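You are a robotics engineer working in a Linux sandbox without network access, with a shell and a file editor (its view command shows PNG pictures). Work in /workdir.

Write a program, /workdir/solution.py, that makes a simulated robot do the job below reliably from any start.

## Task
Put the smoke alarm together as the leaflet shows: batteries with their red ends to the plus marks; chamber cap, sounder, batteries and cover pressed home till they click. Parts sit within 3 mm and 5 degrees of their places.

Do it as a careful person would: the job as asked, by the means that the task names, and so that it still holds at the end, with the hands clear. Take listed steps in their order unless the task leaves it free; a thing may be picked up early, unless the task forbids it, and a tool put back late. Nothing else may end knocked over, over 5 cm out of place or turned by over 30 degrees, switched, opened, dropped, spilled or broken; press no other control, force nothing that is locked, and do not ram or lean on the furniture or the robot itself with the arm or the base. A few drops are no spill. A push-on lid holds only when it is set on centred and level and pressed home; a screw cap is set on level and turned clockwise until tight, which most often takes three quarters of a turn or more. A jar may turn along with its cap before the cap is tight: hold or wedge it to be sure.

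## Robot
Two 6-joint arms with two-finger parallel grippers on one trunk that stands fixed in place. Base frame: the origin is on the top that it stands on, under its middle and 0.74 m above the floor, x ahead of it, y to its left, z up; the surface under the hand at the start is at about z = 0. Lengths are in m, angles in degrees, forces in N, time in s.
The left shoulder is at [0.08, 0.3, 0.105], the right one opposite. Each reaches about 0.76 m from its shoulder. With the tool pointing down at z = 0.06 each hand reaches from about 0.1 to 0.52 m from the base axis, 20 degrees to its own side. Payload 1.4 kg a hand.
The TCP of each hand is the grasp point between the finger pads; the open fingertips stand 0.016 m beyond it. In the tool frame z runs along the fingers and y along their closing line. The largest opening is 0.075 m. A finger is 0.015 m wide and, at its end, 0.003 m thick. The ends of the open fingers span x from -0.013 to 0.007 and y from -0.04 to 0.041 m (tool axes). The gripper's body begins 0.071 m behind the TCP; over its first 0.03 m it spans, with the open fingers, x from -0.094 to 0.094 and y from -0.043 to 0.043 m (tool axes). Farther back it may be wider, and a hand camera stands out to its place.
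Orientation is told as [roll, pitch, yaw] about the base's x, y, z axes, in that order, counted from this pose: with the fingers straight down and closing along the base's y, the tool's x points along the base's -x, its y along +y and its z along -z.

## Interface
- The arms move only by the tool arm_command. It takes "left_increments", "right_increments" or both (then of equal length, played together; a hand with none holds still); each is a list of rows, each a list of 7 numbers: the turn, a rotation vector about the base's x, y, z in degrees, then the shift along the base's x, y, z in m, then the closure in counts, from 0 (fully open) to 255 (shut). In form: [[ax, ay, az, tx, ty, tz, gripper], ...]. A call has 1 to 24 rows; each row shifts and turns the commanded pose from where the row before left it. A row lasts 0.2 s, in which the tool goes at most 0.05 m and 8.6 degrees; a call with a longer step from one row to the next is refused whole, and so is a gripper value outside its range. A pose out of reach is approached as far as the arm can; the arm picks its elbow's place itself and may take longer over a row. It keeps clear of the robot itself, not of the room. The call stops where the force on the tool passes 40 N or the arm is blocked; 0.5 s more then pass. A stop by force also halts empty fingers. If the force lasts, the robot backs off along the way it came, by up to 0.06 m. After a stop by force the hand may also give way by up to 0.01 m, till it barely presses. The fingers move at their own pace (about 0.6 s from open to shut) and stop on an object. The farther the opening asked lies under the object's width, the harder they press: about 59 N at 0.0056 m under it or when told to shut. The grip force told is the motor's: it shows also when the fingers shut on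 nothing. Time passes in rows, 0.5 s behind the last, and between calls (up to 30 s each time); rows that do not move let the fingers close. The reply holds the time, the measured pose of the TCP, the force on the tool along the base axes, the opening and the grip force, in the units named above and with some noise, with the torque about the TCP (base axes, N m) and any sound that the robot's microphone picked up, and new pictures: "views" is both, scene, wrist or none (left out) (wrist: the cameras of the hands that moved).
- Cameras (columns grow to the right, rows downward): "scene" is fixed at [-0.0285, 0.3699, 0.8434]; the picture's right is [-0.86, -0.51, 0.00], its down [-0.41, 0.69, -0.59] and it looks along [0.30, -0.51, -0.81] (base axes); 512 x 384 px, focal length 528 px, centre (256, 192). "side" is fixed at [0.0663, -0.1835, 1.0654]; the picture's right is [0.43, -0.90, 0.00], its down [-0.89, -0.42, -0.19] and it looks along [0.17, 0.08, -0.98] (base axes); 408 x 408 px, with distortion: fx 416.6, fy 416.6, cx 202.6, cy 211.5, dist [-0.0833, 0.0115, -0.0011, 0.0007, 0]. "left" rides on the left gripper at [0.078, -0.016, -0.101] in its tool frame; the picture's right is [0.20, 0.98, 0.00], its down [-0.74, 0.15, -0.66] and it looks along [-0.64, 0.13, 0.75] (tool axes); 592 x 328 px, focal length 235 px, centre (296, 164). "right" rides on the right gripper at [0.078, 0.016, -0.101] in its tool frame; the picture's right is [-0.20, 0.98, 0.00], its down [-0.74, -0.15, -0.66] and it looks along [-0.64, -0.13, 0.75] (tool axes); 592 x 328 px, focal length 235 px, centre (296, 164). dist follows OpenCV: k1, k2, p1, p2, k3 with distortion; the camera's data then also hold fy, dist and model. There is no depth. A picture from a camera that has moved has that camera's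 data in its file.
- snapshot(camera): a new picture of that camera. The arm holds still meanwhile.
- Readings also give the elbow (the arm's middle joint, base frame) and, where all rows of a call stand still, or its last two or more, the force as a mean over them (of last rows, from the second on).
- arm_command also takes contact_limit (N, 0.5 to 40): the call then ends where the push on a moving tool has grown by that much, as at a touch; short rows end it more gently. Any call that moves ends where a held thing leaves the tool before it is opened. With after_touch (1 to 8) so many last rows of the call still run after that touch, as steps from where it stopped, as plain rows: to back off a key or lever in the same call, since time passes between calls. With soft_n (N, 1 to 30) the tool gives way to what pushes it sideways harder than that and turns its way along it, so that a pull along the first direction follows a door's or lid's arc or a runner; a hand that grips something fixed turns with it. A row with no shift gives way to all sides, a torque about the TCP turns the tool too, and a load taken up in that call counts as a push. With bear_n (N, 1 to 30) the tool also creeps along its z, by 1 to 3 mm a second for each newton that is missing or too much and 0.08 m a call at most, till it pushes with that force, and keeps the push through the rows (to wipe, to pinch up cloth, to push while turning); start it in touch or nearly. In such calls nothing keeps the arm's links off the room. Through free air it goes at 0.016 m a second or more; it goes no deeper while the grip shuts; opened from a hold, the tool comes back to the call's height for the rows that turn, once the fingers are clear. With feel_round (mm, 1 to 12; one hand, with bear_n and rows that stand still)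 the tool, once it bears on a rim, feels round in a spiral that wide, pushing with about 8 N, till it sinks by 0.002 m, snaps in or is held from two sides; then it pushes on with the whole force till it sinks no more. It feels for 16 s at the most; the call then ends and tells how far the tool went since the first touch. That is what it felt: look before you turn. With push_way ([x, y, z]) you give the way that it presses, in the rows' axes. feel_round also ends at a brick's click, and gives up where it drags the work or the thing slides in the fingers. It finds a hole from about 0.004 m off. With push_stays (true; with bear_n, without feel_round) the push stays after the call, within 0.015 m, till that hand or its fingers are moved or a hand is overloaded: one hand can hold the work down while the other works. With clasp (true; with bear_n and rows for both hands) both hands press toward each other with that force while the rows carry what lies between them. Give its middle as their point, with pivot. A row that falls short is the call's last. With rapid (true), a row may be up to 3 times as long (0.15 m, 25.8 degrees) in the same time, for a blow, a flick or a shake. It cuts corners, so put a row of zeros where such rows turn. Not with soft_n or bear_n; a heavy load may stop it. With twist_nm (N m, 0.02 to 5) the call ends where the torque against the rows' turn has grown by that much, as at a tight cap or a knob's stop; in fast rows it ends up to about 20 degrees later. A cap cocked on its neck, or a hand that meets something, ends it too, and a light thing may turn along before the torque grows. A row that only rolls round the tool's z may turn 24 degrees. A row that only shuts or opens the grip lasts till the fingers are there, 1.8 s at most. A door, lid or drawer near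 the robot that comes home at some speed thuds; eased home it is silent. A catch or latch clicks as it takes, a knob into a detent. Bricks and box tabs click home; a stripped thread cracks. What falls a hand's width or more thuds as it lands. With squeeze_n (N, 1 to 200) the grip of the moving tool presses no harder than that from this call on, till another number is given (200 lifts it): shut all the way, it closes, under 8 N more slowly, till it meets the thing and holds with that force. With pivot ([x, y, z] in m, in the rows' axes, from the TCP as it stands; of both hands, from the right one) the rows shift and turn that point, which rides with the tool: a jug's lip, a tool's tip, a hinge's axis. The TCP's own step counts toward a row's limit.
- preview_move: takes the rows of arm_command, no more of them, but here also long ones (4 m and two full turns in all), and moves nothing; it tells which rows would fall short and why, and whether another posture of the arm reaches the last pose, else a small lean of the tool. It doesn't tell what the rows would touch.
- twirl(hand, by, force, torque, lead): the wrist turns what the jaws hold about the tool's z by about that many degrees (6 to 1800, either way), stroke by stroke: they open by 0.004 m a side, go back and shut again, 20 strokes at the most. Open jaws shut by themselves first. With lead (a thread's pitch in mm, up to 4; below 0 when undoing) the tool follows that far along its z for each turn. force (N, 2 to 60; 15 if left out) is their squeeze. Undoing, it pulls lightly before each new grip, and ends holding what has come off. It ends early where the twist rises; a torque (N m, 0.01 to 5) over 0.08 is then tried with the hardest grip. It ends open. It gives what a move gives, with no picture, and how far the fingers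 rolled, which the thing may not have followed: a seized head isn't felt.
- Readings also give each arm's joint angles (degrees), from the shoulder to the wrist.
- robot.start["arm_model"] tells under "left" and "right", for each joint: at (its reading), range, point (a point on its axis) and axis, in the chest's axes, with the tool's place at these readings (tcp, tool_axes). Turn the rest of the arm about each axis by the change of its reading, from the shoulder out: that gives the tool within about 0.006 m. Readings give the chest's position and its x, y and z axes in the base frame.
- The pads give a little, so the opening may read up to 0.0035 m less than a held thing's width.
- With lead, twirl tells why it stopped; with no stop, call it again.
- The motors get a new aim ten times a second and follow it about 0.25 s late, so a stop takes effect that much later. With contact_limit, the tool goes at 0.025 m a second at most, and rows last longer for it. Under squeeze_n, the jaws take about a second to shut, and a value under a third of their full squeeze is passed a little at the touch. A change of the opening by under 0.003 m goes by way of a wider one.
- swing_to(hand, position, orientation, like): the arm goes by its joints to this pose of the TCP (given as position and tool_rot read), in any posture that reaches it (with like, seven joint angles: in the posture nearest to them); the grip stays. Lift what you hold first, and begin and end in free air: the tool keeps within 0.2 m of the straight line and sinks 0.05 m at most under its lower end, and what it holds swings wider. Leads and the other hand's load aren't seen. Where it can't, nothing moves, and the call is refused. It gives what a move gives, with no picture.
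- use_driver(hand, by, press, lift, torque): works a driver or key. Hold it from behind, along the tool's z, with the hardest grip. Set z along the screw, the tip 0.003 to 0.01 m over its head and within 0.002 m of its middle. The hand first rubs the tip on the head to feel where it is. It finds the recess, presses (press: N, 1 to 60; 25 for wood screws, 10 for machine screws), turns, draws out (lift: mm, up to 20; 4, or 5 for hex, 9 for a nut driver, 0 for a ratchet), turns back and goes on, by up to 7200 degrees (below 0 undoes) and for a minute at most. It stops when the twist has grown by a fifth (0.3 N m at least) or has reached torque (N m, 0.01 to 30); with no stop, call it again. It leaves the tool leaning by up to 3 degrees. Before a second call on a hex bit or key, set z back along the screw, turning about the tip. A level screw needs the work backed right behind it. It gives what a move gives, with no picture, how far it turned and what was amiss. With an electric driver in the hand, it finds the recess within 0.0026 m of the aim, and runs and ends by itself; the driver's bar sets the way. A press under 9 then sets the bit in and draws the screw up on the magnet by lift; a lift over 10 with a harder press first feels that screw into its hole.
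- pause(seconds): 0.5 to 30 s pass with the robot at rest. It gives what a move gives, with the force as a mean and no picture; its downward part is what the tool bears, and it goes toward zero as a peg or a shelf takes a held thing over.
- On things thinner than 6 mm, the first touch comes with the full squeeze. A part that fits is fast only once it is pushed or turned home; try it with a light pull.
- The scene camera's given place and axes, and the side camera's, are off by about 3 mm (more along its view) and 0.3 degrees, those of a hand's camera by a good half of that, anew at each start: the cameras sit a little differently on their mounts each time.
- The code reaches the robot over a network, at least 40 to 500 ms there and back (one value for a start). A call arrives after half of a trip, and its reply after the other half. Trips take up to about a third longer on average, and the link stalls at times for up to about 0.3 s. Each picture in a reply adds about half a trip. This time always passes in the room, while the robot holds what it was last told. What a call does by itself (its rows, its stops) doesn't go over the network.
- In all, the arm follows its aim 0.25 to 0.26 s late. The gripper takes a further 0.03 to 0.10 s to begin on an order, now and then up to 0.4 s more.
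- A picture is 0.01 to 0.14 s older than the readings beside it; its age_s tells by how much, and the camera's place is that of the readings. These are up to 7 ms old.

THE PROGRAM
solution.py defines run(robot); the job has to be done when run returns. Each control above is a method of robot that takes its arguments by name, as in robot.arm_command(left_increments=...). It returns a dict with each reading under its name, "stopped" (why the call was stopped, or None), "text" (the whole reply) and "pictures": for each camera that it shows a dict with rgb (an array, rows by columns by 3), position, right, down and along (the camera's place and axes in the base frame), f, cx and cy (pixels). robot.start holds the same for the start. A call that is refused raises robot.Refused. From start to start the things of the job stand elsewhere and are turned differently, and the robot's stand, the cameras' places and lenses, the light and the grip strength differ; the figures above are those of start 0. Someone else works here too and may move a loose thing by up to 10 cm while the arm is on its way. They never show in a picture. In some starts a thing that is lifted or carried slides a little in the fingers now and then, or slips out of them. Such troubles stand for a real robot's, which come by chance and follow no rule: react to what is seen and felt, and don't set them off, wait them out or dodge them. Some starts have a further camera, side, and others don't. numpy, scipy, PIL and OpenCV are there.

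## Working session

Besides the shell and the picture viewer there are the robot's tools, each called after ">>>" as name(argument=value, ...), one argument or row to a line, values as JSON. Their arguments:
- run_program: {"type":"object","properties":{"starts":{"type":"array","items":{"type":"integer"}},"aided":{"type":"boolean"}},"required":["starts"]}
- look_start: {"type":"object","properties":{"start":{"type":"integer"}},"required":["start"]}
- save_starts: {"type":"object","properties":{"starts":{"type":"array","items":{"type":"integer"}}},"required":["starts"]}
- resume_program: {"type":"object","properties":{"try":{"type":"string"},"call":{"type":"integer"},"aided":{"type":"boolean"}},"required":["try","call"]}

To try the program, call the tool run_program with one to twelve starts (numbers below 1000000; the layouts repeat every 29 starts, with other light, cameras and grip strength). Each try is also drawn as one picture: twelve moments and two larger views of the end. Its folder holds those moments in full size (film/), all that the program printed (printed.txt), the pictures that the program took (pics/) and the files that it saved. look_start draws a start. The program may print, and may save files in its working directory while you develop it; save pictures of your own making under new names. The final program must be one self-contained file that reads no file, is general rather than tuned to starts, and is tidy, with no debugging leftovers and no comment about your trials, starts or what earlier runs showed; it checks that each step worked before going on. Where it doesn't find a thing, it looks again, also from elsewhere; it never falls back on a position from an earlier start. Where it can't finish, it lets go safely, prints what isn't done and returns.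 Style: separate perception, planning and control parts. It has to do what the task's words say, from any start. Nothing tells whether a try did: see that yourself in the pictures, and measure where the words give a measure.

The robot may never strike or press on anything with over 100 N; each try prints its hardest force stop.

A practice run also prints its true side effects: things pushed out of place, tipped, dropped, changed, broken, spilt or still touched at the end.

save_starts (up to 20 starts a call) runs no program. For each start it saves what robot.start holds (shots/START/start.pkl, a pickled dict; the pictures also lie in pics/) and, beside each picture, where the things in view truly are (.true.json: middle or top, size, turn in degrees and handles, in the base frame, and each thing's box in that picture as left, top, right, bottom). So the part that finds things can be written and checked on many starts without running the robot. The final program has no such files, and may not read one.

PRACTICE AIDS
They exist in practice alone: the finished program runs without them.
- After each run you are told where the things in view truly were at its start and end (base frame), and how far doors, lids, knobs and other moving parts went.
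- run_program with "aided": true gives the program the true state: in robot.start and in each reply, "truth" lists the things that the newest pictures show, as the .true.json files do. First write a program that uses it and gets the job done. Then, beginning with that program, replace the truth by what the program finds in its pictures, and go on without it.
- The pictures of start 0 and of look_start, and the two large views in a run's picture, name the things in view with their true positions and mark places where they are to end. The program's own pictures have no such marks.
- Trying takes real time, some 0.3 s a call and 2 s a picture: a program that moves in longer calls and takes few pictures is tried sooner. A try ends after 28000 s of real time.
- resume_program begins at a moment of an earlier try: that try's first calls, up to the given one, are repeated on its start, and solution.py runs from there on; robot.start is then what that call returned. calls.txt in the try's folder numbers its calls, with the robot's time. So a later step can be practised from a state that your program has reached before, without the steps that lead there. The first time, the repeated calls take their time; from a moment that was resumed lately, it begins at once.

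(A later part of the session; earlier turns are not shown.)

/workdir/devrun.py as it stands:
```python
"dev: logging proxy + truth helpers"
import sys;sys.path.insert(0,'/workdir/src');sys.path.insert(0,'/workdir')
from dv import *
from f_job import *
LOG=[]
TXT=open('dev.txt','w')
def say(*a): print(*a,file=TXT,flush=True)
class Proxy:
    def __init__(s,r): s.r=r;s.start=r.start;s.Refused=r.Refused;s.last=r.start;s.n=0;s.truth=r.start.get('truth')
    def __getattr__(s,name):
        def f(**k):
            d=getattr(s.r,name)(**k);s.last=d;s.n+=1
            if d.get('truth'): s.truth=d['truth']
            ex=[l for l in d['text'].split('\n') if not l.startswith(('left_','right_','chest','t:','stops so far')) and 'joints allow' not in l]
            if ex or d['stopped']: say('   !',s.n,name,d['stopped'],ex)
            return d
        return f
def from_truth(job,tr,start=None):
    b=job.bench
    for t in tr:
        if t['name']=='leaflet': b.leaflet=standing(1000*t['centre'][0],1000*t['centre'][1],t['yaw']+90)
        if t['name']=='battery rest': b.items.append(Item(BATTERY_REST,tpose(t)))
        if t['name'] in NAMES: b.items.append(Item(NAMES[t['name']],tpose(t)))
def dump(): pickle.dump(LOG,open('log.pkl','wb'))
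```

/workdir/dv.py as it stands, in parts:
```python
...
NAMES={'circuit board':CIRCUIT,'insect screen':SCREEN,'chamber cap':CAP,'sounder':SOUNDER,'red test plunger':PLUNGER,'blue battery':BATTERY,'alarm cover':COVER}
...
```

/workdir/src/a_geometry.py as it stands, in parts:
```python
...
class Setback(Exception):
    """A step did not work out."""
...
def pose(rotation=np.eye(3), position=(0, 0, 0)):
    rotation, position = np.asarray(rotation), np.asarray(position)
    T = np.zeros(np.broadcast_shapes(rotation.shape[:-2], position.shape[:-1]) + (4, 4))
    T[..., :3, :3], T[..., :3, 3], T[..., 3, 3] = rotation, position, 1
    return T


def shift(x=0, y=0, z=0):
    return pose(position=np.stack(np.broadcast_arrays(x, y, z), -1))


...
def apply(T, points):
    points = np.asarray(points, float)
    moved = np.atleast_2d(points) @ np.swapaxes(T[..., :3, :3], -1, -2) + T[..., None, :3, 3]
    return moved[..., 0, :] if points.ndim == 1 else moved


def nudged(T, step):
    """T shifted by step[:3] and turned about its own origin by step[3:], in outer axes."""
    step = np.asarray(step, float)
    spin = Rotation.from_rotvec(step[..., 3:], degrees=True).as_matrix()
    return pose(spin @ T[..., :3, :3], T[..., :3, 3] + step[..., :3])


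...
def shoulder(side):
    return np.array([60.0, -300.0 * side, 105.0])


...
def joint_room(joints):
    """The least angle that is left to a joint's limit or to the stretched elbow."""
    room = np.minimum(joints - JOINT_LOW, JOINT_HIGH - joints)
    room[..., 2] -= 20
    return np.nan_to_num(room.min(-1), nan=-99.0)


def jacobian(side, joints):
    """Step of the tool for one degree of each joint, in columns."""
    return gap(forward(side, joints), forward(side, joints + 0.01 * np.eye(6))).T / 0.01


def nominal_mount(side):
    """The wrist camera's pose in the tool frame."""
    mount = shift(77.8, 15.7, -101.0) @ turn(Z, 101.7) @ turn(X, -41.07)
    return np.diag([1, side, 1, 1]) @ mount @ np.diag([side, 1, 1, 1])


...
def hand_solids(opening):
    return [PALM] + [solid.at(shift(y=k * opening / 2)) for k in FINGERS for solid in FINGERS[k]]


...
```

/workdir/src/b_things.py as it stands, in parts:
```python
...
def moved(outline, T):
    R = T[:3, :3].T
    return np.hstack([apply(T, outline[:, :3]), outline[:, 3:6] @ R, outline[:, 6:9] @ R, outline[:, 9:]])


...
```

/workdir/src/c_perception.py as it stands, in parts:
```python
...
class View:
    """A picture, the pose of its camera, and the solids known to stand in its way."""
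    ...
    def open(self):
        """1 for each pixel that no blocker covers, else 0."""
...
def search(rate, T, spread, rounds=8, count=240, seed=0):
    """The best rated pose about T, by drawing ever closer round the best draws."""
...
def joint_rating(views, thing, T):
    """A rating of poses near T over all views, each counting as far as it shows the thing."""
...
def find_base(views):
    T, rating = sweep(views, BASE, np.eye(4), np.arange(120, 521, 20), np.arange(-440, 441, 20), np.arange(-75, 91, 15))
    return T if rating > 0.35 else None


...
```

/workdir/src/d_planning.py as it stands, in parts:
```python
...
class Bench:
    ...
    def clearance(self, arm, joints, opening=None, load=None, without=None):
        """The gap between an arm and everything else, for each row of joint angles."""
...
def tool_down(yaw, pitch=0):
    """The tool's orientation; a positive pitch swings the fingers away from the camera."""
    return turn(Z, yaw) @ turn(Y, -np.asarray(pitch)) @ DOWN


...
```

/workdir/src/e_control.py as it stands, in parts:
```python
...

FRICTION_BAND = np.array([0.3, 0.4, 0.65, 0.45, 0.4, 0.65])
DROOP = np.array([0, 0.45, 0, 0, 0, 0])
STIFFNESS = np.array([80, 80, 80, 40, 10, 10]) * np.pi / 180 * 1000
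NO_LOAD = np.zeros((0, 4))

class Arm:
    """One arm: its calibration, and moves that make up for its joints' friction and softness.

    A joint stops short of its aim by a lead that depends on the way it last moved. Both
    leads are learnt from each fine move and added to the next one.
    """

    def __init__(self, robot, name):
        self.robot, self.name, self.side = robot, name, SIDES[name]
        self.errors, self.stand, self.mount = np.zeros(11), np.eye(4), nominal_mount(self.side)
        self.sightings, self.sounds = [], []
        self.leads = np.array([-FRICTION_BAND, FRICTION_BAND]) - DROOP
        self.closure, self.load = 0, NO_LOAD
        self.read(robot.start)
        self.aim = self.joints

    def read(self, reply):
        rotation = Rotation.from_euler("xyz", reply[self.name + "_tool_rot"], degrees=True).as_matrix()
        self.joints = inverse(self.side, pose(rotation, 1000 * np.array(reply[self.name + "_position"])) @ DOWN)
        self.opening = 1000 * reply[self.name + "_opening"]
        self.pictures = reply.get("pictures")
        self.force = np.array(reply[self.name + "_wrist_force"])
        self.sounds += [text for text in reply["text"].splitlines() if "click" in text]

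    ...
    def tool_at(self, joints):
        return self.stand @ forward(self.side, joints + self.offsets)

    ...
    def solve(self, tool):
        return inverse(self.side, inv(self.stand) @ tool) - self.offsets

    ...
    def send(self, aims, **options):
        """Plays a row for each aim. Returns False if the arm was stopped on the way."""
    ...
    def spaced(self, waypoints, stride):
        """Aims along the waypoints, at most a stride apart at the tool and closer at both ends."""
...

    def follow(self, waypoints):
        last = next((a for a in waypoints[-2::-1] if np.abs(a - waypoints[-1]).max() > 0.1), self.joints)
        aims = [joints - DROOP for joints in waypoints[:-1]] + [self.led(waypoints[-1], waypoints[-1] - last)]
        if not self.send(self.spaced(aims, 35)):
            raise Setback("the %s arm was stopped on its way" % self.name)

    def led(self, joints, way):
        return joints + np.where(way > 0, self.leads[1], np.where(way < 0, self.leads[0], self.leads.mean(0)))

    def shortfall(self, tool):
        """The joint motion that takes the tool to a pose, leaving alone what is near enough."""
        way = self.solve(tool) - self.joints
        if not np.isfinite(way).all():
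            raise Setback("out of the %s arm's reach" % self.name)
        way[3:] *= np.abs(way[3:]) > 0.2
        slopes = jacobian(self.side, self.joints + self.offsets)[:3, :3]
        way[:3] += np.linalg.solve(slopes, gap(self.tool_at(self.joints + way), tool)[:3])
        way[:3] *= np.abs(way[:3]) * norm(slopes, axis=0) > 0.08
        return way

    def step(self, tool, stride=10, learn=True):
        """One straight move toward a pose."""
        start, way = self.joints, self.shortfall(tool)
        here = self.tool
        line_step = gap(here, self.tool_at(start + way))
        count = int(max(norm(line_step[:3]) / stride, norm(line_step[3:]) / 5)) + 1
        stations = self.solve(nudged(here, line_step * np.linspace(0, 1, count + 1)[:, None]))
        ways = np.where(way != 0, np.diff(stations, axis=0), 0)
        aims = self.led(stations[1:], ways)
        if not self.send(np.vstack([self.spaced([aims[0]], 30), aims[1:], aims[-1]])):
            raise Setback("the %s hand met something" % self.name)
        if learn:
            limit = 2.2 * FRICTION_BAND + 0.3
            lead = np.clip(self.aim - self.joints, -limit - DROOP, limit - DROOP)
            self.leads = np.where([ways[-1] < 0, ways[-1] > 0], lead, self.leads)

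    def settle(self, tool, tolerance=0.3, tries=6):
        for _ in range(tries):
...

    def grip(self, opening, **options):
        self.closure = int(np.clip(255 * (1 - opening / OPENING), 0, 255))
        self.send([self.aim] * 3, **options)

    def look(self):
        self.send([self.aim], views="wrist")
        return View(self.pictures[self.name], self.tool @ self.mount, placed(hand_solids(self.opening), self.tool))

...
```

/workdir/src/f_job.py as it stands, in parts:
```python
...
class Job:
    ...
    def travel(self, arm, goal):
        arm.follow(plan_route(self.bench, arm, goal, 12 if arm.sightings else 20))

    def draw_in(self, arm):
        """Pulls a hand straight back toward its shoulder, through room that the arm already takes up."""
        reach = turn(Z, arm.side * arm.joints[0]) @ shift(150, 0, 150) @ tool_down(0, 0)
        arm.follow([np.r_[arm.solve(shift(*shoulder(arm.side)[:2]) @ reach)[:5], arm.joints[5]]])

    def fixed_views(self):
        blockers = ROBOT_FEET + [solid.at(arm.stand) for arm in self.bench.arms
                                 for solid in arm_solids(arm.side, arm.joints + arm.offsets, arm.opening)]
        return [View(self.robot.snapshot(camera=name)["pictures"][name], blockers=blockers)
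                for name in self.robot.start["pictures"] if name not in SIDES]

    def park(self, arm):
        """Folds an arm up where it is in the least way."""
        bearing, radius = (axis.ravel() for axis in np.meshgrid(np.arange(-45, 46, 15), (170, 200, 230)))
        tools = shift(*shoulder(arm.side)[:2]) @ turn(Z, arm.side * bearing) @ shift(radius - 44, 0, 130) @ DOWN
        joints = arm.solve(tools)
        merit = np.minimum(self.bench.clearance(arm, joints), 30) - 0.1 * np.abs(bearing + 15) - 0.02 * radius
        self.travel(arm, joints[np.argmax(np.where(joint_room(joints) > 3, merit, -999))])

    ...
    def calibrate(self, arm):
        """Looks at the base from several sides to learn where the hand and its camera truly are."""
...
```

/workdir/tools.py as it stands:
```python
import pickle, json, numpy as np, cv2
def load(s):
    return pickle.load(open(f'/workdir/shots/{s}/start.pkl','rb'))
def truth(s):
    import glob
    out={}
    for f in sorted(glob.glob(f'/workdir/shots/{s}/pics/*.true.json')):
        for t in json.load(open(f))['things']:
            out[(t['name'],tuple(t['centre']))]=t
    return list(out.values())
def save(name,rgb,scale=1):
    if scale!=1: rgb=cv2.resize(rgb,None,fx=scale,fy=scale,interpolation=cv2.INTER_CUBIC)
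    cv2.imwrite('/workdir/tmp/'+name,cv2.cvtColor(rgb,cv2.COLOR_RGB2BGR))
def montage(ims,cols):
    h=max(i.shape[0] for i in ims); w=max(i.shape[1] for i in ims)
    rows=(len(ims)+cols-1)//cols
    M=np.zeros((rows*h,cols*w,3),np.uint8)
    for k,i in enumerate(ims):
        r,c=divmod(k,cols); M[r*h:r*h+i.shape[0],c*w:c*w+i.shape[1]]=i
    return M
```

```bash
cd /workdir; cat runs/011_start*/dev.txt | grep -v '^right_\|^left_\|^chest'
```

```text
   ! 3 snapshot None ['taken']
   ! 4 snapshot None ['taken']
hold [0.85 0.95 0.95 1.05 1.05 1.05 1.15 1.15 1.25 1.25 1.35 1.35 1.35 1.35] [-2.79 -2.89 -2.89 -2.89 -2.99 -2.99 -2.99 -3.09 -3.09 -3.09 -3.19 -3.19 -3.19 -2.99] [2.2 2.2 2.2 2.2 2.3 2.3 2.3 2.3 2.3 2.4 2.4 2.4 2.4 2.3]
pause [1.35 1.45 1.55 1.65 1.65 1.75 1.75 1.85] [-3.09 -3.09 -3.19 -3.19 -3.29 -3.29 -3.39 -3.39] [2.4 2.4 2.4 2.5 2.5 2.5 2.5 2.6]
int xy rms [1.81 1.07 0.95 0.57] z [1.85 0.84 1.05 0.59] best [0.01 0.03 0.06 0.14 0.19 0.21 0.38 0.55 0.64 0.96] rot 0.3182367289184254
  down [-1.65 -0.95  3.05  0.05  0.15  0.55 -0.25 -0.75  0.45 -1.05] [-0.19  0.31 -1.09 -0.59  0.21 -0.29 -0.19  0.41 -0.19  0.21] [ 0.6  2.1  2.9  0.7 -0.4 -1.2 -1.5  0.1  1.  -0.5]
fixed xy rms [1.36 1.32 1.41 1.58] z [1.19 1.42 1.45 0.99] best [0.41 0.58 0.68 0.68 0.68 0.7  0.86 0.95 1.09 1.24] rot 0.37242535178870345
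  down [-0.05 -1.35 -0.95 -1.45  0.25 -1.15 -0.15 -0.45 -0.65 -0.55] [ 0.81 -0.19  0.61  0.11  0.41  0.11  0.81  0.31  1.41 -0.39] [-1.2 -3.1 -1.  -2.1 -0.3 -1.7 -1.4 -0.2 -1.9  0.8]
max xy rms [1.12 1.05 0.8  0.94] z [0.87 1.38 0.78 0.78] best [0.28 0.34 0.36 0.37 0.38 0.4  0.4  0.5  0.52 0.73] rot 0.29264187960513455
  down [ 0.65  0.25 -0.05 -0.05  0.35 -0.55  0.05 -0.45  0.05  0.25] [ 0.41 -0.79  0.71 -0.19  0.81 -0.89  0.41 -0.49  0.81 -0.79] [ 1.   1.5 -1.5  0.6 -0.9 -0.3 -1.1 -0.2  0.3 -1.5]
maxslow xy rms [1.35 0.85 0.88 1.12] z [1.12 1.   0.72 0.54] best [0.26 0.34 0.35 0.35 0.35 0.36 0.57 0.63 0.67 0.75] rot 0.24599144665491127
  down [ 0.25 -0.55  0.05  0.35  0.45  0.15 -0.25  0.45  0.35 -0.55] [ 0.61 -0.29  1.21 -0.59  1.51  0.31 -0.09  1.21  0.51 -0.09] [ 0.8 -0.6  1.1 -0.7  0.4 -1.2  0.2  0.3  0.9 -1.1]
dither xy rms [0.78 0.8  0.63 0.78] z [0.51 0.39 0.74 0.71] best [0.16 0.19 0.21 0.26 0.29 0.4  0.44 0.48 0.53 0.69] rot 0.22362236378977016
  down [ 0.15  0.35  1.25 -0.85  0.25  1.05 -0.85  0.25  0.45 -1.55] [ 0.21  0.51 -0.09  0.51  0.71 -0.69  0.71 -0.79  0.71  0.21] [-0.1 -0.4  0.   0.4  0.   0.6 -0.4  0.8  0.3 -0.8]
bear [ 0.85  1.21 -1.2   0.03 -0.22 -0.21] t: 414.1
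left joints allow a turn about the tool's z of: [120.0, -120.0]
bear [ 0.45 -0.49 -6.2   0.03 -0.22 -0.41] t: 416.3
left joints allow a turn about the tool's z of: [120.0, -120.0]
   ! 3 snapshot None ['taken']
   ! 4 snapshot None ['taken']
hold [0.27 0.27 0.27 0.37 0.37 0.47 0.47 0.47 0.57 0.57 0.57 0.67 0.67 0.67] [0.46 0.46 0.56 0.56 0.56 0.66 0.66 0.76 0.76 0.86 0.86 0.86 0.96 0.96] [3.4 3.4 3.4 3.4 3.4 3.5 3.5 3.5 3.5 3.5 3.6 3.6 3.6 3.6]
pause [0.67 0.67 0.77 0.87 0.87 0.97 0.97 1.07] [1.36 1.46 1.46 1.56 1.66 1.66 1.76 1.76] [3.7 3.8 3.8 3.8 3.9 3.9 3.9 3.9]
int xy rms [1.88 0.97 0.72 0.73] z [1.43 1.03 0.89 0.77] best [0.09 0.1  0.11 0.13 0.23 0.6  0.73 0.75 0.95 1.11] rot 0.3284292151749968
  down [-2.13 -1.63  2.27  0.97 -0.53 -0.13 -0.43  0.17 -0.23  0.67] [-0.54 -0.54  0.56  0.26 -0.14  0.26  0.36  0.16 -0.34  0.26] [ 1.1  2.   2.  -0.6 -1.9  0.8  0.   0.7  0.4  0.9]
fixed xy rms [1.11 1.16 1.13 1.14] z [0.76 0.77 0.76 0.7 ] best [0.47 0.47 0.63 0.67 0.84 0.87 0.88 1.09 1.29 1.45] rot 0.341858627223319
  down [-0.03  0.07  0.07 -0.53  0.57  0.17 -0.33  0.17 -0.13 -0.33] [-1.24 -0.94 -0.44 -0.94 -0.24 -0.44 -0.34 -0.14 -0.34 -0.44] [-1.  -1.4 -1.3 -1.3 -1.  -0.4 -0.1 -0.5 -0.4 -0.3]
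max xy rms [1.34 1.24 0.97 1.17] z [1.12 0.75 0.9  0.72] best [0.12 0.41 0.52 0.54 0.61 0.64 0.65 0.65 0.7  1.19] rot 0.28622725037016294
  down [-0.03 -0.33 -0.13  0.27 -0.43 -0.03 -0.73 -0.43 -0.33 -0.33] [-0.74  0.06 -0.84 -0.04 -0.74 -0.34 -0.34 -0.04 -0.84  0.06] [ 0.4  0.7 -0.3  0.  -0.2 -0.9 -0.4 -1.4 -1.4  0.2]
maxslow xy rms [1.19 1.34 2.32 2.02] z [1.17 1.28 1.83 1.6 ] best [0.11 0.31 0.46 0.52 0.55 0.57 0.61 0.8  1.03 1.18] rot 0.42525679852232773
  down [-1.83  0.77 -1.13 -0.63 -1.13  0.47 -1.53 -1.43 -1.33  0.07] [-0.14 -0.04  0.16 -0.54 -0.64  1.46 -0.44 -0.54 -0.64  1.66] [-1.9  0.1 -2.1 -0.8 -1.2  1.3 -3.5 -0.6 -4.1 -0.8]
dither xy rms [1.13 0.83 0.84 0.66] z [0.62 0.5  0.42 0.4 ] best [0.06 0.11 0.3  0.36 0.38 0.38 0.4  0.41 0.46 0.65] rot 0.21302235008443926
  down [ 0.87 -1.73  0.67  1.27 -0.63  1.07 -0.03  0.27 -0.33 -0.63] [-0.24 -0.34 -0.34 -0.04  0.06  0.16  0.36  0.36  0.16 -0.24] [0.4 0.3 0.5 0.5 0.  0.7 0.3 0.1 1.  0.5]
bear [ 0.17 -0.04 -5.4   0.17 -0.15  0.07] t: 400.3
right joints allow a turn about the tool's z of: [120.0, -120.0]
bear [ 0.57  1.06 -5.6   0.21 -0.24  0.27] t: 402.5
right joints allow a turn about the tool's z of: [120.0, -120.0]
```

```bash
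cd /workdir; python3 - <<'E'
import re
s=open('src/e_control.py').read()
a=s.index('FRICTION_BAND =');b=s.index('NO_LOAD =')
s=s[:a]+'''# How far each joint stops short of its aim, moving down and moving up.
LEADS = np.array([(-0.15, -0.62, -0.36, -0.33, -0.33, -0.36), (0.15, 0.48, 0.36, 0.33, 0.33, 0.3)])
'''+s[b:]
open('src/e_control.py','w').write(s)
E
cat > t.py <<'E'
from dv import *
L=pickle.load(open('runs/005_start1/log.pkl','rb'))
print(len(L),type(L[0]),[k for k in L[0]][:8] if isinstance(L[0],dict) else [type(x) for x in L[0]])
E
python3 t.py; ls runs/005_start1/pics | head -80 | tr '\n' ' '; ls tmp
```

```text
52 <class 'dict'> ['stopped', 'text', 't', 'left_position', 'left_tool_rot', 'left_wrist_force', 'left_ft_torque', 'left_opening']
000_left.json 000_left.png 000_right.json 000_right.png 000_scene.json 000_scene.png 000_side.json 000_side.png 001_left.json 001_left.png 002_left.json 002_left.png 003_left.json 003_left.png 005_left.json 005_left.png 008_right.json 008_right.png 009_right.json 009_right.png 010_right.json 010_right.png 012_right.json 012_right.png 013_right.json 013_right.png 015_right.json 015_right.png 016_right.json 016_right.png 017_right.json 017_right.png 019_right.json 019_right.png 020_right.json 020_right.png 021_right.json 021_right.png 023_right.json 023_right.png 024_right.json 024_right.png 025_right.json 025_right.png 027_right.json 027_right.png 028_right.json 028_right.png 031_right.json 031_right.png 034_right.json 034_right.png 036_right.json 036_right.png 040_right.json 040_right.png 045_left.json 045_left.png 046_left.json 046_left.png 050_left.json 050_left.png 051_left.json 051_left.png 055_left.json 055_left.png 056_left.json 056_left.png 060_left.json 060_left.png 061_left.json 061_left.png 063_left.json 063_left.png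 064_left.json 064_left.png 065_left.json 065_left.png 067_left.json 067_left.png b.png
ba1.pkl
ba2.pkl
base.png
baseviews.pkl
bb.pkl
boards.pkl
cal0.pkl
l.png
leaf.png
m0.png
m1.png
m2.png
w.png
```

View /workdir/tmp/leaf.png

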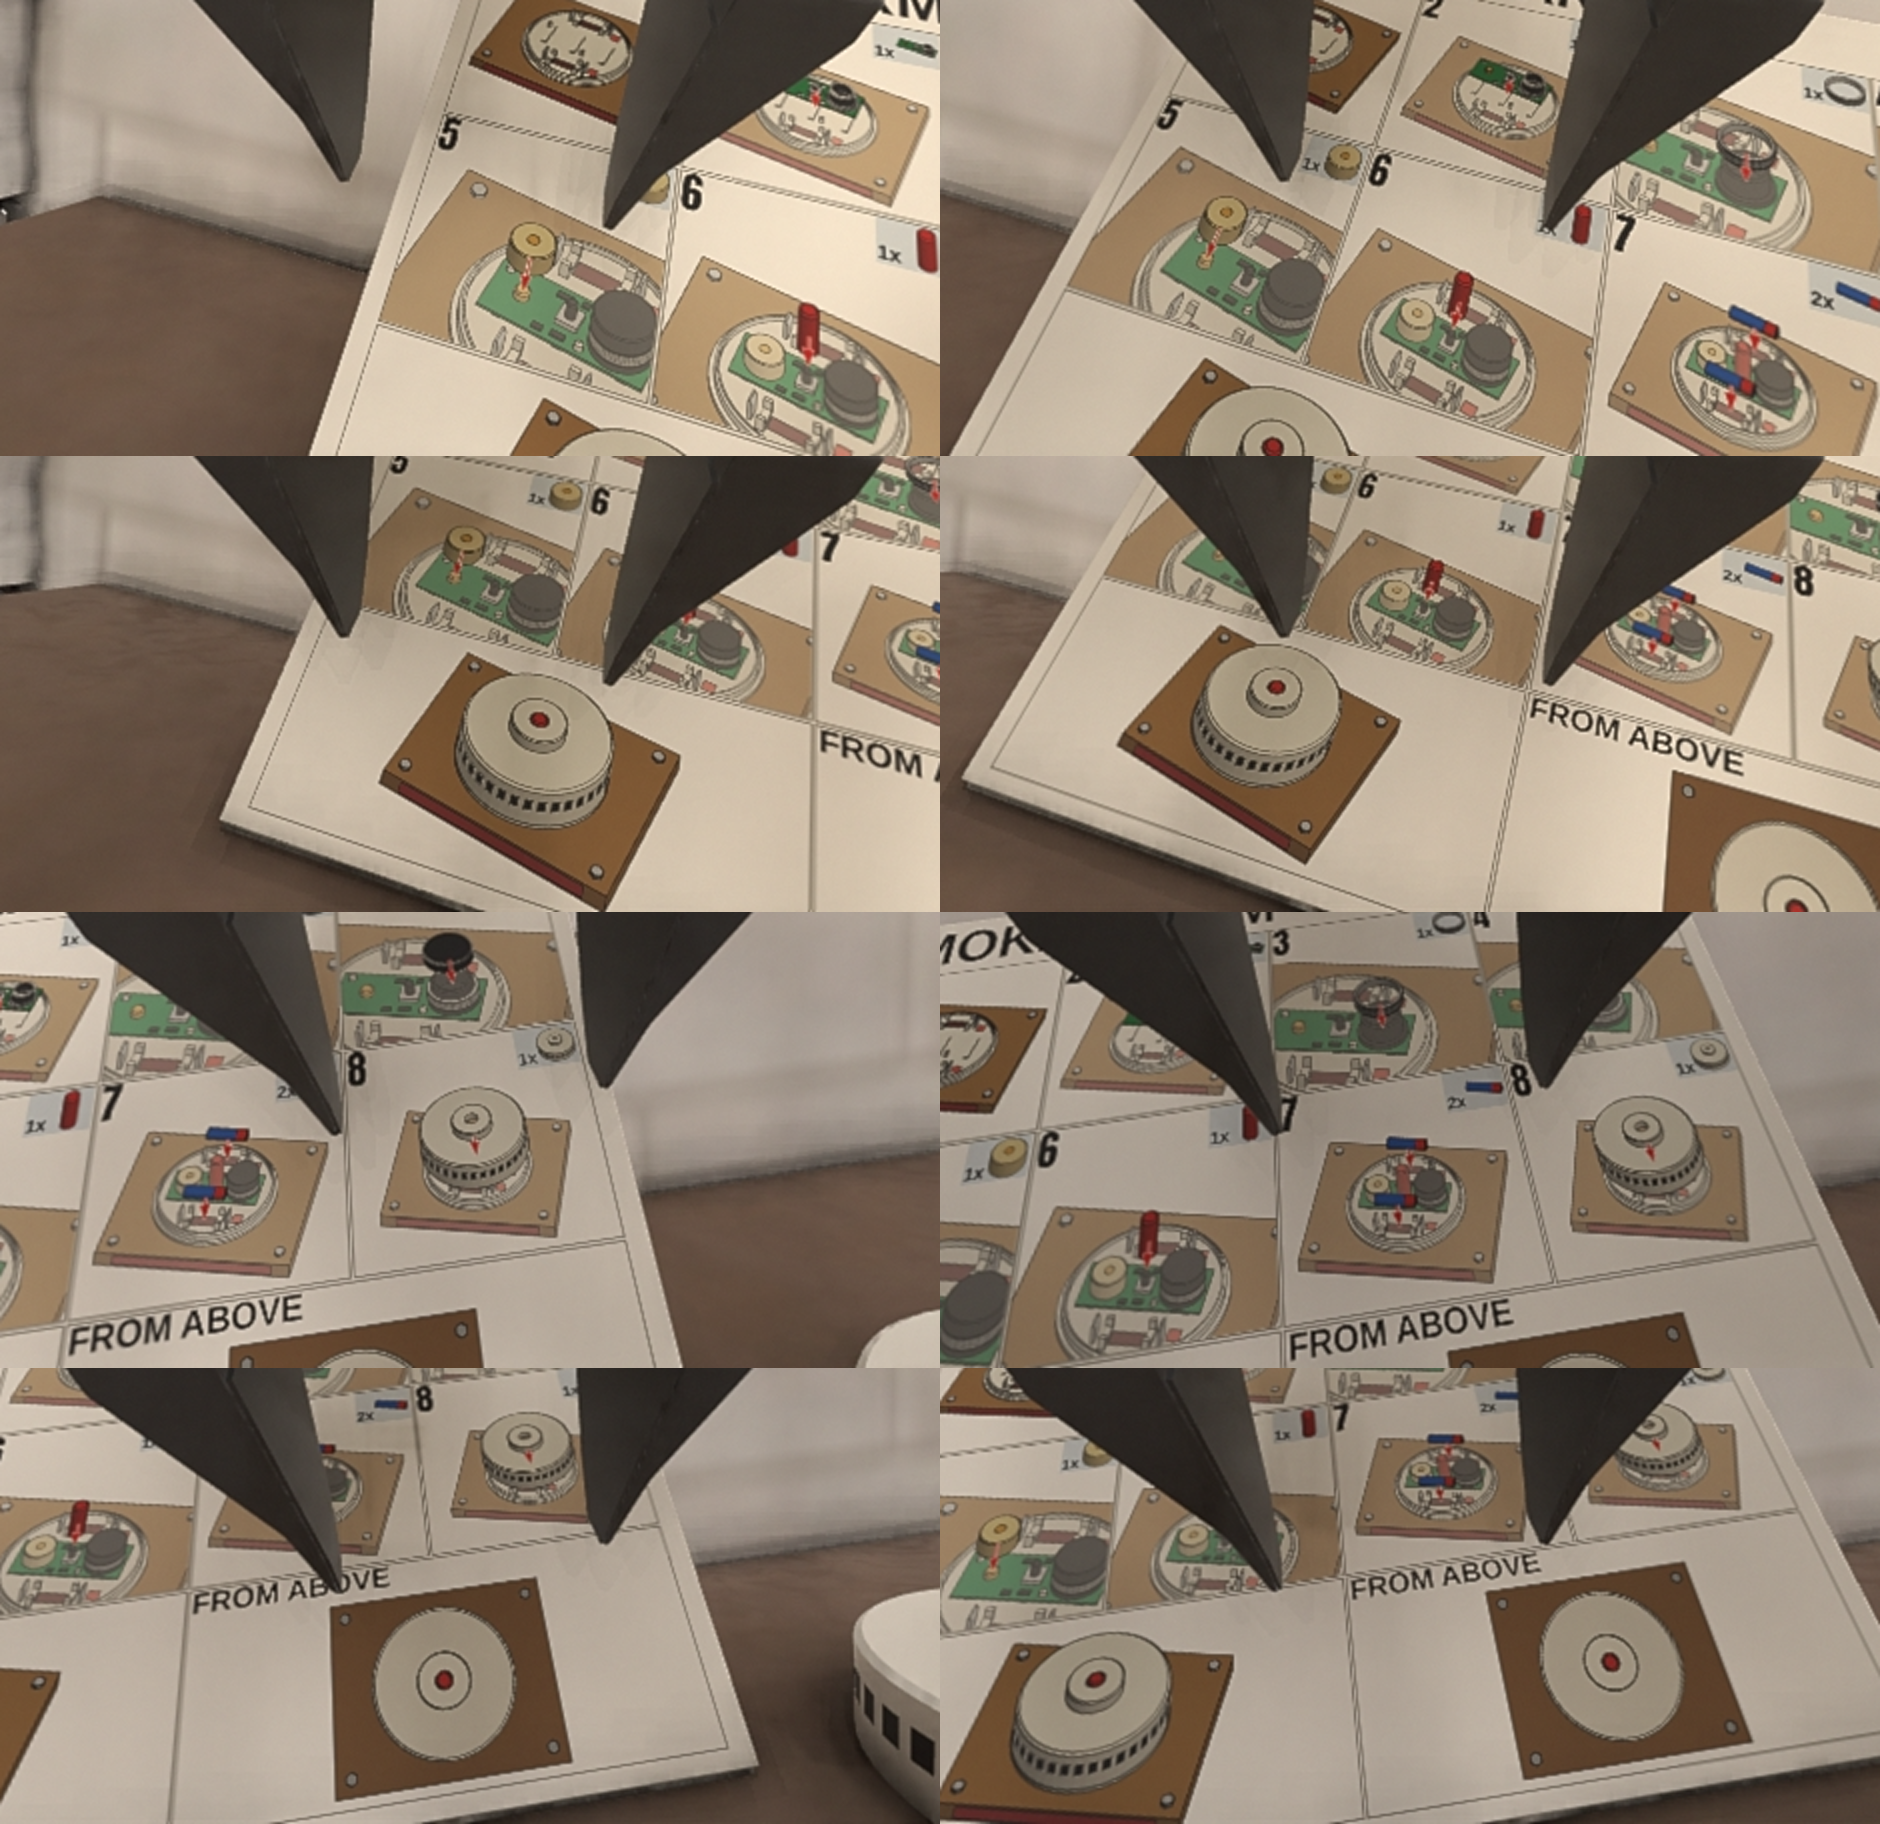

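```bash
cd /workdir; cat > t.py <<'E'
from dv import *
L=pickle.load(open('runs/005_start1/log.pkl','rb'))
ims=[]
for i in (25,34,38,42,46,50):
    p=list(L[i]['pictures'].values())[0]['rgb'];p=(255*(p/255)**.7).astype(np.uint8)
    ims.append(cv2.resize(p[60:328,150:450],None,fx=2,fy=2,interpolation=cv2.INTER_CUBIC))
save('a.png',montage(ims,3))
E
rm -f tmp/a.png; python3 t.py
```

```text
(no output)
```

View /workdir/tmp/a.png

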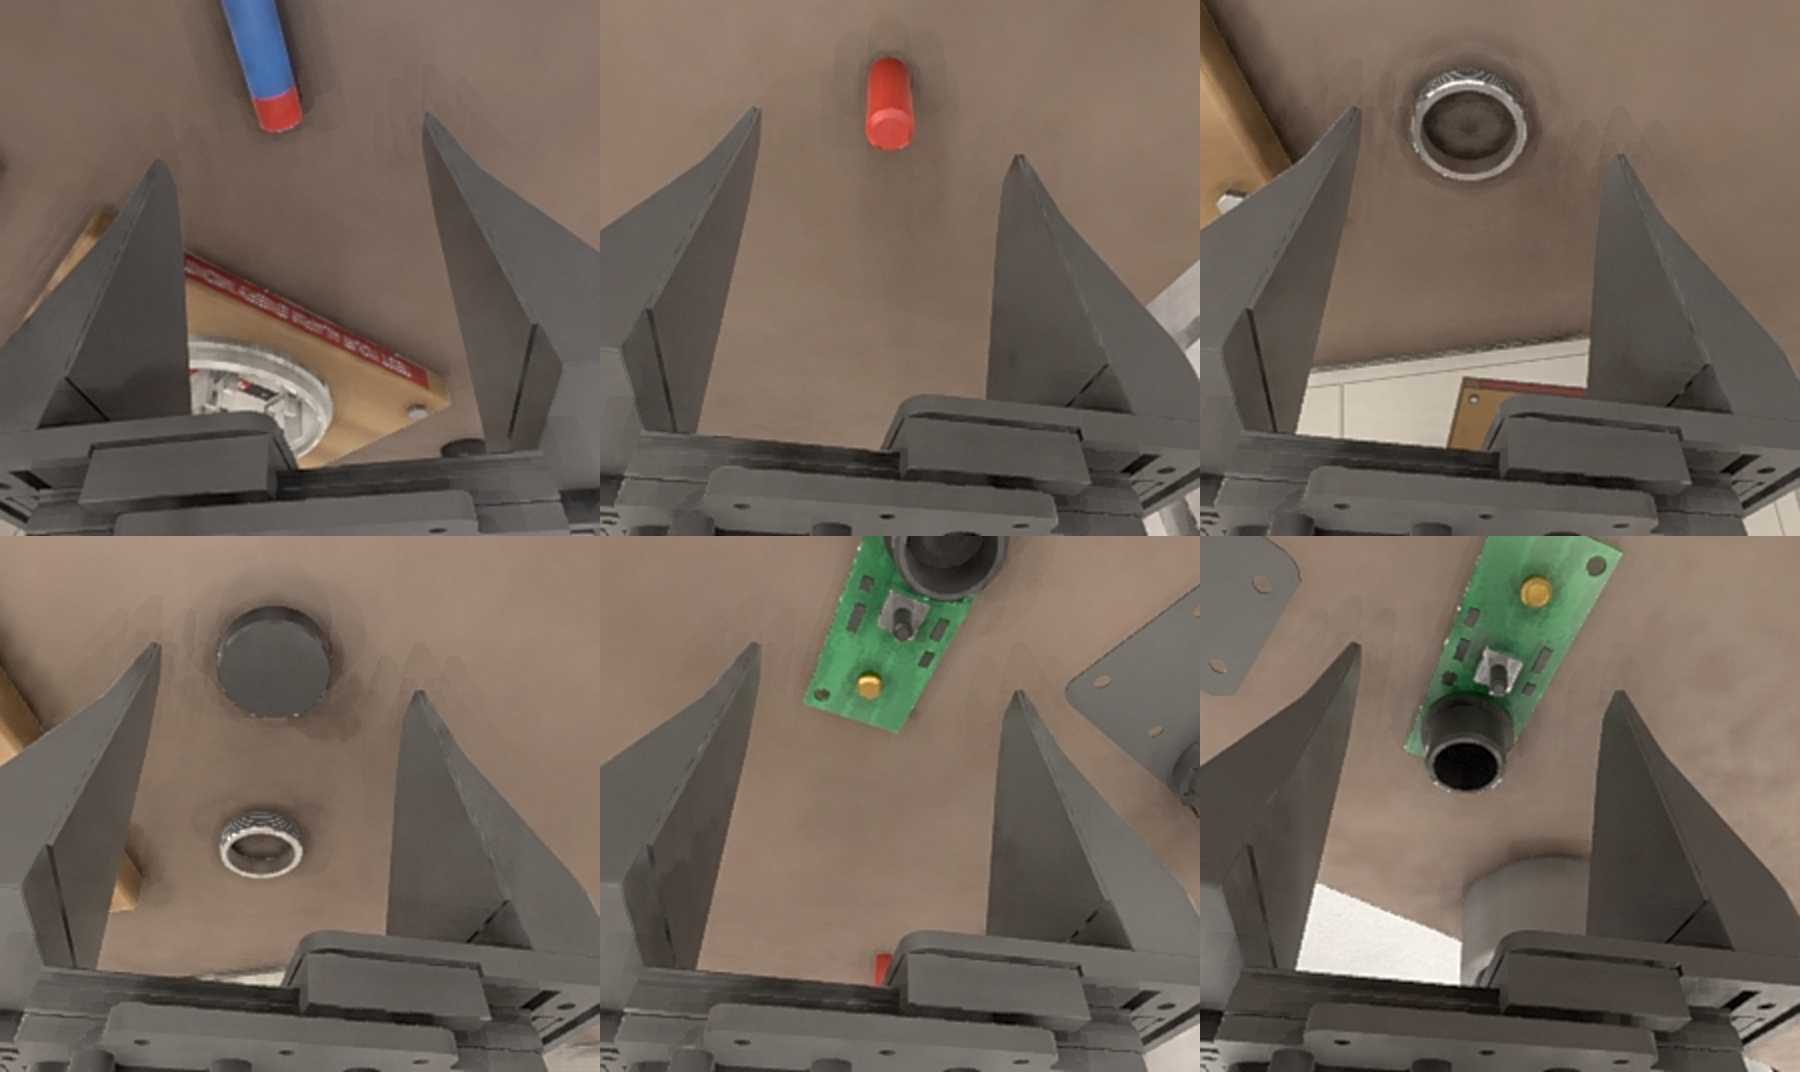

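```bash
cd /workdir; python3 - <<'E'
s=open('src/e_control.py').read()
s=s.replace('''    """One arm: its calibration, and moves that make up for its joints' friction and softness.

    A joint stops short of its aim by a lead that depends on the way it last moved. Both
    leads are learnt from each fine move and added to the next one.
    """''','''    """One arm: its calibration, and moves that make up for its joints' friction and softness."""''')
s=s.replace("        self.leads = np.array([-FRICTION_BAND, FRICTION_BAND]) - DROOP\n","")
a=s.index('    def follow(');b=s.index('    def grip(')
s=s[:a]+'''    def follow(self, waypoints):
        last = next((a for a in waypoints[-2::-1] if np.abs(a - waypoints[-1]).max() > 0.1), self.joints)
        goal = waypoints[-1] + np.where(waypoints[-1] > last, LEADS[1], LEADS[0])
        if not self.send(self.spaced(waypoints[:-1] + [goal], 35)):
            raise Setback("the %s arm was stopped on its way" % self.name)

    def shortfall(self, tool):
        """The joint motion that takes the tool to a pose, leaving alone what is near enough."""
        way = self.solve(tool) - self.joints
        if not np.isfinite(way).all():
            raise Setback("out of the %s arm's reach" % self.name)
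        way[3:] *= np.abs(way[3:]) > 0.3
        slopes = jacobian(self.side, self.joints + self.offsets)[:3, :3]
        way[:3] += np.linalg.solve(slopes, gap(self.tool_at(self.joints + way), tool)[:3])
        way[:3] *= np.abs(way[:3]) * norm(slopes, axis=0) > 0.25
        return way

    def step(self, tool, stride=10, **options):
        """One straight move toward a pose. Each joint is aimed past its goal by what it lags."""
        way, here = self.shortfall(tool), self.tool
        lag = np.clip(self.aim - self.joints, 2 * LEADS[0] - 0.3, 2 * LEADS[1] + 0.3)
        line_step = gap(here, self.tool_at(self.joints + way))
        count = int(max(norm(line_step[:3]) / stride, norm(line_step[3:]) / 5)) + 1
        stations = self.solve(nudged(here, line_step * np.linspace(0, 1, count + 1)[:, None]))
        ways = np.where(way != 0, np.diff(stations, axis=0), 0)
        aims = stations[1:] + np.where(ways > 0, np.maximum(LEADS[1], lag), np.where(ways < 0, np.minimum(LEADS[0], lag), lag))
        if not self.send(np.vstack([self.spaced([aims[0]], 30), aims[1:], aims[-1]]), **options):
            raise Setback("the %s hand met something" % self.name)

    def settle(self, tool, tolerance=0.5, tries=6):
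        for _ in range(tries):
            miss = gap(self.tool, tool)
            if max(norm(miss[:2]), abs(miss[2]) / 2, norm(miss[3:]) / 1.5) < tolerance:
                break
            self.step(tool)

'''+s[b:]
open('src/e_control.py','w').write(s)
E
cat > solution.py <<'E'
import sys; sys.path.insert(0,'/workdir')
from devrun import *
SPEC={'circuit board':((0,-32),12,31),'insect screen':((0,0),2,38),'chamber cap':((0,0),3,38),'sounder':((0,0),4,30),'plunger':((0,0),25,16),'battery':((0,0),2.5,14.5),'cover':((0,0),41,50)}
def run(robot):
    R=Proxy(robot);job=Job(R);from_truth(job,robot.start['truth']);b=job.bench
    try:
        for a in b.arms: job.draw_in(a)
        V=job.fixed_views();b.base=find_base(V)
        order=sorted(b.arms,key=lambda a:norm(shoulder(a.side)-b.base[:3,3]))
        done=set()
        for a in order:
            job.calibrate(a);say(a.name,'cal',a.errors,gap(nominal_mount(a.side),a.mount),R.n)
            def rec(it,tag):
                v=a.look();LOG.append(dict(name=it.thing.name,tag=tag,pic=v.picture,tool=a.tool,mount=a.mount,opening=a.opening,T=it.T,truth=R.truth,side=a.side,force=a.force));return v
            for k,it in enumerate(b.items):
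                if it.thing.name not in SPEC or k in done: continue
                (gx,gy),tz,w=SPEC[it.thing.name]
                yaws=np.array({'battery':(90,-90),'circuit board':(45,90,135,-45,-90,-135)}.get(it.thing.name,np.arange(0,360,15)),float)
                G=shift(gx,gy,tz)@tool_down(yaws)@shift(-3,0,-FINGERTIP)
                gape=min(75,w+26)
                q=a.solve(it.T@G);qh=a.solve(shift(z=45)@it.T@G);ok=(joint_room(q)>4)&(joint_room(qh)>4)
                if not ok.any(): continue
                c=np.full(len(G),-99.);c[ok]=np.minimum(b.clearance(a,q[ok],gape,without=it),b.clearance(a,qh[ok],gape,without=it))
                m=np.where(ok,np.minimum(c,8)-.02*np.abs(np.nan_to_num(q[:,5])),-99);i=np.argmax(m)
                if c[i]<4: say(it.thing.name,'tight',c[i]);continue
                done.add(k);G=G[i];a.grip(gape)
                try: job.travel(a,qh[i])
                except Setback as e: say(e);continue
                v=rec(it,'hover')
                T,r=search(joint_rating([v],it.thing,it.T),it.T,(10,10,3,0,0,4))
                T,sh=fit([v],it.thing,T,(5,5,4,.3,.3,3));say(it.thing.name,'hover',gap(it.T,T),round(r,2),round(sh,2));it.T=T
                top=max(s.corners[:,2].max() for s in it.thing.solids)
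                a.step(shift(z=top-tz+4)@it.T@G);v=rec(it,'low')
                T,sh=fit([v],it.thing,T,(3,3,3,.3,.3,3));say('  low',gap(it.T,T),round(sh,2));it.T=T
                a.step(shift(z=2)@it.T@G);v=rec(it,'at')
                T,sh=fit([v],it.thing,T,(3,3,3,.3,.3,3));say('  at',gap(it.T,T),round(sh,2));it.T=T
                if tz<5:
                    a.settle(it.T@G);a0=a.aim;J=jacobian(a.side,a.joints+a.offsets)
                    for dz in (tz+3,tz+7):
                        a.send([a0+np.linalg.solve(J,[0,0,-dz,0,0,0])]*3);say('  touch',dz,apply(inv(it.T)@a.tool,(3,0,16)),a.force)
                    v=rec(it,'touch')
                    T,sh=fit([v],it.thing,T,(3,3,3,.3,.3,3));say('  touch',gap(it.T,T),round(sh,2))
                    a.send([a0]*2)
                a.settle(it.T@G);rec(it,'pre');a.grip(0);say('  gripped',a.opening,R.last[a.name+'_finger_force']);v=rec(it,'gripped')
                t0=a.tool;H0=inv(t0)@it.T
                a.step(shift(z=30)@t0);v=rec(it,'lifted')
                H,sh=fit([View(v.picture,a.mount,hand_solids(a.opening))],it.thing,H0,(3,1,2,1,3,2));say('  held',gap(H0,H),round(sh,2),[(t['centre'],t['tilt']) for t in R.truth if NAMES.get(t['name']) is it.thing])
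                a.step(shift(z=3)@t0);a.step(shift(z=-1)@t0);a.grip(gape);a.step(shift(z=45)@t0);rec(it,'after')
            a.grip(75);job.park(a)
    finally: dump()
E
```

```text
(no output)
```

>>> run_program(
  starts=[4,10,15,1],
  aided=true,
)

```text
start 4: the program ran to its end; ended at 267 s after 195 calls; force stops 0; side effects: none; picture: runs/012_start4/film.png
truly, at the start (base frame, m): circuit board middle [0.48, 0.015, 0.013], turned 166.0 degrees; insect screen middle [0.144, -0.084, 0.005], turned -27.0 degrees; red test plunger middle [0.457, -0.073, 0.022], turned 55.0 degrees; chamber cap middle [0.343, 0.083, 0.006], turned -125.0 degrees; sounder middle [0.328, 0.151, 0.008], turned -165.0 degrees; blue battery middle [0.282, -0.044, 0.007], turned 102.0 degrees; blue battery middle [0.126, -0.156, 0.007], turned 21.0 degrees; alarm cover middle [0.379, -0.525, 0.027], turned -91.0 degrees; battery rest middle [0.265, -0.375, 0.006], turned -90.0 degrees; leaflet middle [0.618, -0.268, 0.133], turned -90.0 degrees
truly, at the end (base frame, m): circuit board middle [0.48, 0.014, 0.013], turned 166.0 degrees; insect screen middle [0.146, -0.084, 0.005], turned -27.0 degrees; red test plunger middle [0.457, -0.073, 0.022], turned 55.0 degrees; chamber cap middle [0.344, 0.084, 0.006], turned -125.0 degrees; sounder middle [0.328, 0.151, 0.008], turned -165.0 degrees; blue battery middle [0.282, -0.045, 0.007], turned 102.0 degrees; blue battery middle [0.126, -0.156, 0.007], turned 20.0 degrees; alarm cover middle [0.38, -0.525, 0.027], turned -91.0 degrees; battery rest middle [0.265, -0.375, 0.006], turned -90.0 degrees; leaflet middle [0.618, -0.268, 0.133], turned -90.0 degrees

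start 10: the program ran to its end; ended at 253 s after 176 calls; force stops 0; side effects: none; picture: runs/012_start10/film.png
truly, at the start (base frame, m): circuit board middle [0.218, 0.448, 0.013], turned 26.0 degrees; insect screen middle [0.279, 0.357, 0.005], turned 91.0 degrees; red test plunger middle [0.44, 0.423, 0.022], turned 62.0 degrees; chamber cap middle [0.416, 0.351, 0.006], turned -22.0 degrees; sounder middle [0.435, 0.262, 0.008], turned 80.0 degrees; blue battery middle [0.176, 0.334, 0.007], turned 135.0 degrees; blue battery middle [0.136, 0.03, 0.007], turned -4.0 degrees; alarm cover middle [0.318, -0.146, 0.027], turned 178.0 degrees; leaflet middle [0.577, 0.119, 0.133], turned -93.0 degrees; battery rest middle [0.265, 0.025, 0.006], turned -90.0 degrees; white pizza box lid flap middle [0.21, -0.682, 0.002], turned to 0.0 degrees (shut 90.0, open 0.0)
truly, at the end (base frame, m): circuit board middle [0.217, 0.449, 0.013], turned 26.0 degrees; insect screen middle [0.279, 0.358, 0.005], turned 90.0 degrees; red test plunger middle [0.439, 0.426, 0.022], turned 63.0 degrees; chamber cap middle [0.416, 0.351, 0.006], turned -22.0 degrees; sounder middle [0.435, 0.262, 0.008], turned 80.0 degrees; blue battery middle [0.176, 0.334, 0.007], turned 135.0 degrees; blue battery middle [0.137, 0.031, 0.007], turned -4.0 degrees; alarm cover middle [0.321, -0.149, 0.027], turned 178.0 degrees; battery rest middle [0.265, 0.025, 0.006], turned -90.0 degrees; white pizza box lid flap middle [0.21, -0.682, 0.002], turned to 0.0 degrees (shut 90.0, open 0.0); leaflet middle [0.577, 0.119, 0.133], turned -93.0 degrees
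truly, parts that move: white pizza box lid flap turns from 90 (shut) to 0 (open) degrees: 0 at the start, 0 to 0 on the way, 0 at the end

start 15: the program ran to its end; ended at 309 s after 232 calls; force stops 0; side effects: none; picture: runs/012_start15/film.png
truly, at the start (base frame, m): circuit board middle [0.365, 0.168, 0.013], turned 13.0 degrees; insect screen middle [0.186, -0.04, 0.005], turned 63.0 degrees; red test plunger middle [0.161, 0.198, 0.022], turned -174.0 degrees; chamber cap middle [0.173, 0.025, 0.006], turned 165.0 degrees; sounder middle [0.438, 0.264, 0.008], turned 59.0 degrees; blue battery middle [0.127, -0.108, 0.007], turned 122.0 degrees; blue battery middle [0.36, -0.296, 0.007], turned 170.0 degrees; alarm cover middle [0.392, -0.472, 0.027], turned 28.0 degrees; battery rest middle [0.265, -0.275, 0.006], turned -90.0 degrees; leaflet middle [0.591, -0.068, 0.133], turned -95.0 degrees
truly, at the end (base frame, m): circuit board middle [0.364, 0.168, 0.013], turned 13.0 degrees; insect screen middle [0.188, -0.04, 0.005], turned 63.0 degrees; red test plunger middle [0.162, 0.198, 0.022], turned -174.0 degrees; chamber cap middle [0.174, 0.026, 0.006], turned 164.0 degrees; sounder middle [0.436, 0.266, 0.008], turned 59.0 degrees; blue battery middle [0.128, -0.106, 0.007], turned 122.0 degrees; blue battery middle [0.361, -0.296, 0.007], turned 170.0 degrees; alarm cover middle [0.391, -0.473, 0.027], turned 28.0 degrees; battery rest middle [0.265, -0.275, 0.006], turned -90.0 degrees; leaflet middle [0.591, -0.068, 0.133], turned -95.0 degrees

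start 1: the program crashed; ended at 278 s after 149 calls; force stops 0; side effects: none; picture: runs/012_start1/film.png
truly, at the start (base frame, m): circuit board middle [0.107, 0.13, 0.013], turned -162.0 degrees; insect screen middle [0.387, 0.087, 0.005], turned 6.0 degrees; red test plunger middle [0.335, 0.31, 0.022], turned -160.0 degrees; chamber cap middle [0.291, 0.112, 0.006], turned -147.0 degrees; sounder middle [0.081, -0.018, 0.008], turned 119.0 degrees; blue battery middle [0.438, -0.081, 0.007], turned -172.0 degrees; blue battery middle [0.135, -0.186, 0.007], turned 51.0 degrees; alarm cover middle [0.494, -0.33, 0.027], turned -163.0 degrees; battery rest middle [0.265, -0.275, 0.006], turned -90.0 degrees; leaflet middle [0.617, -0.011, 0.133], turned -90.0 degrees
truly, at the end (base frame, m): circuit board middle [0.108, 0.13, 0.013], turned -163.0 degrees; insect screen middle [0.447, 0.078, 0.005], turned -5.0 degrees; red test plunger middle [0.335, 0.31, 0.022], turned -159.0 degrees; chamber cap middle [0.289, 0.111, 0.006], turned -147.0 degrees; sounder middle [0.081, -0.018, 0.008], turned 119.0 degrees; blue battery middle [0.438, -0.081, 0.007], turned -172.0 degrees; blue battery middle [0.135, -0.186, 0.007], turned 51.0 degrees; alarm cover middle [0.494, -0.329, 0.027], turned -163.0 degrees; battery rest middle [0.265, -0.275, 0.006], turned -90.0 degrees
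Traceback (most recent call last):
  File "solution.py", line 35, in run
    a.step(shift(z=2)@it.T@G);v=rec(it,'at')
    ~~~~~~^^^^^^^^^^^^^^^^^^^
  File "/workdir/src/e_control.py", line 106, in step
    raise Setback("the %s hand met something" % self.name)
a_geometry.Setback: the left hand met something
```

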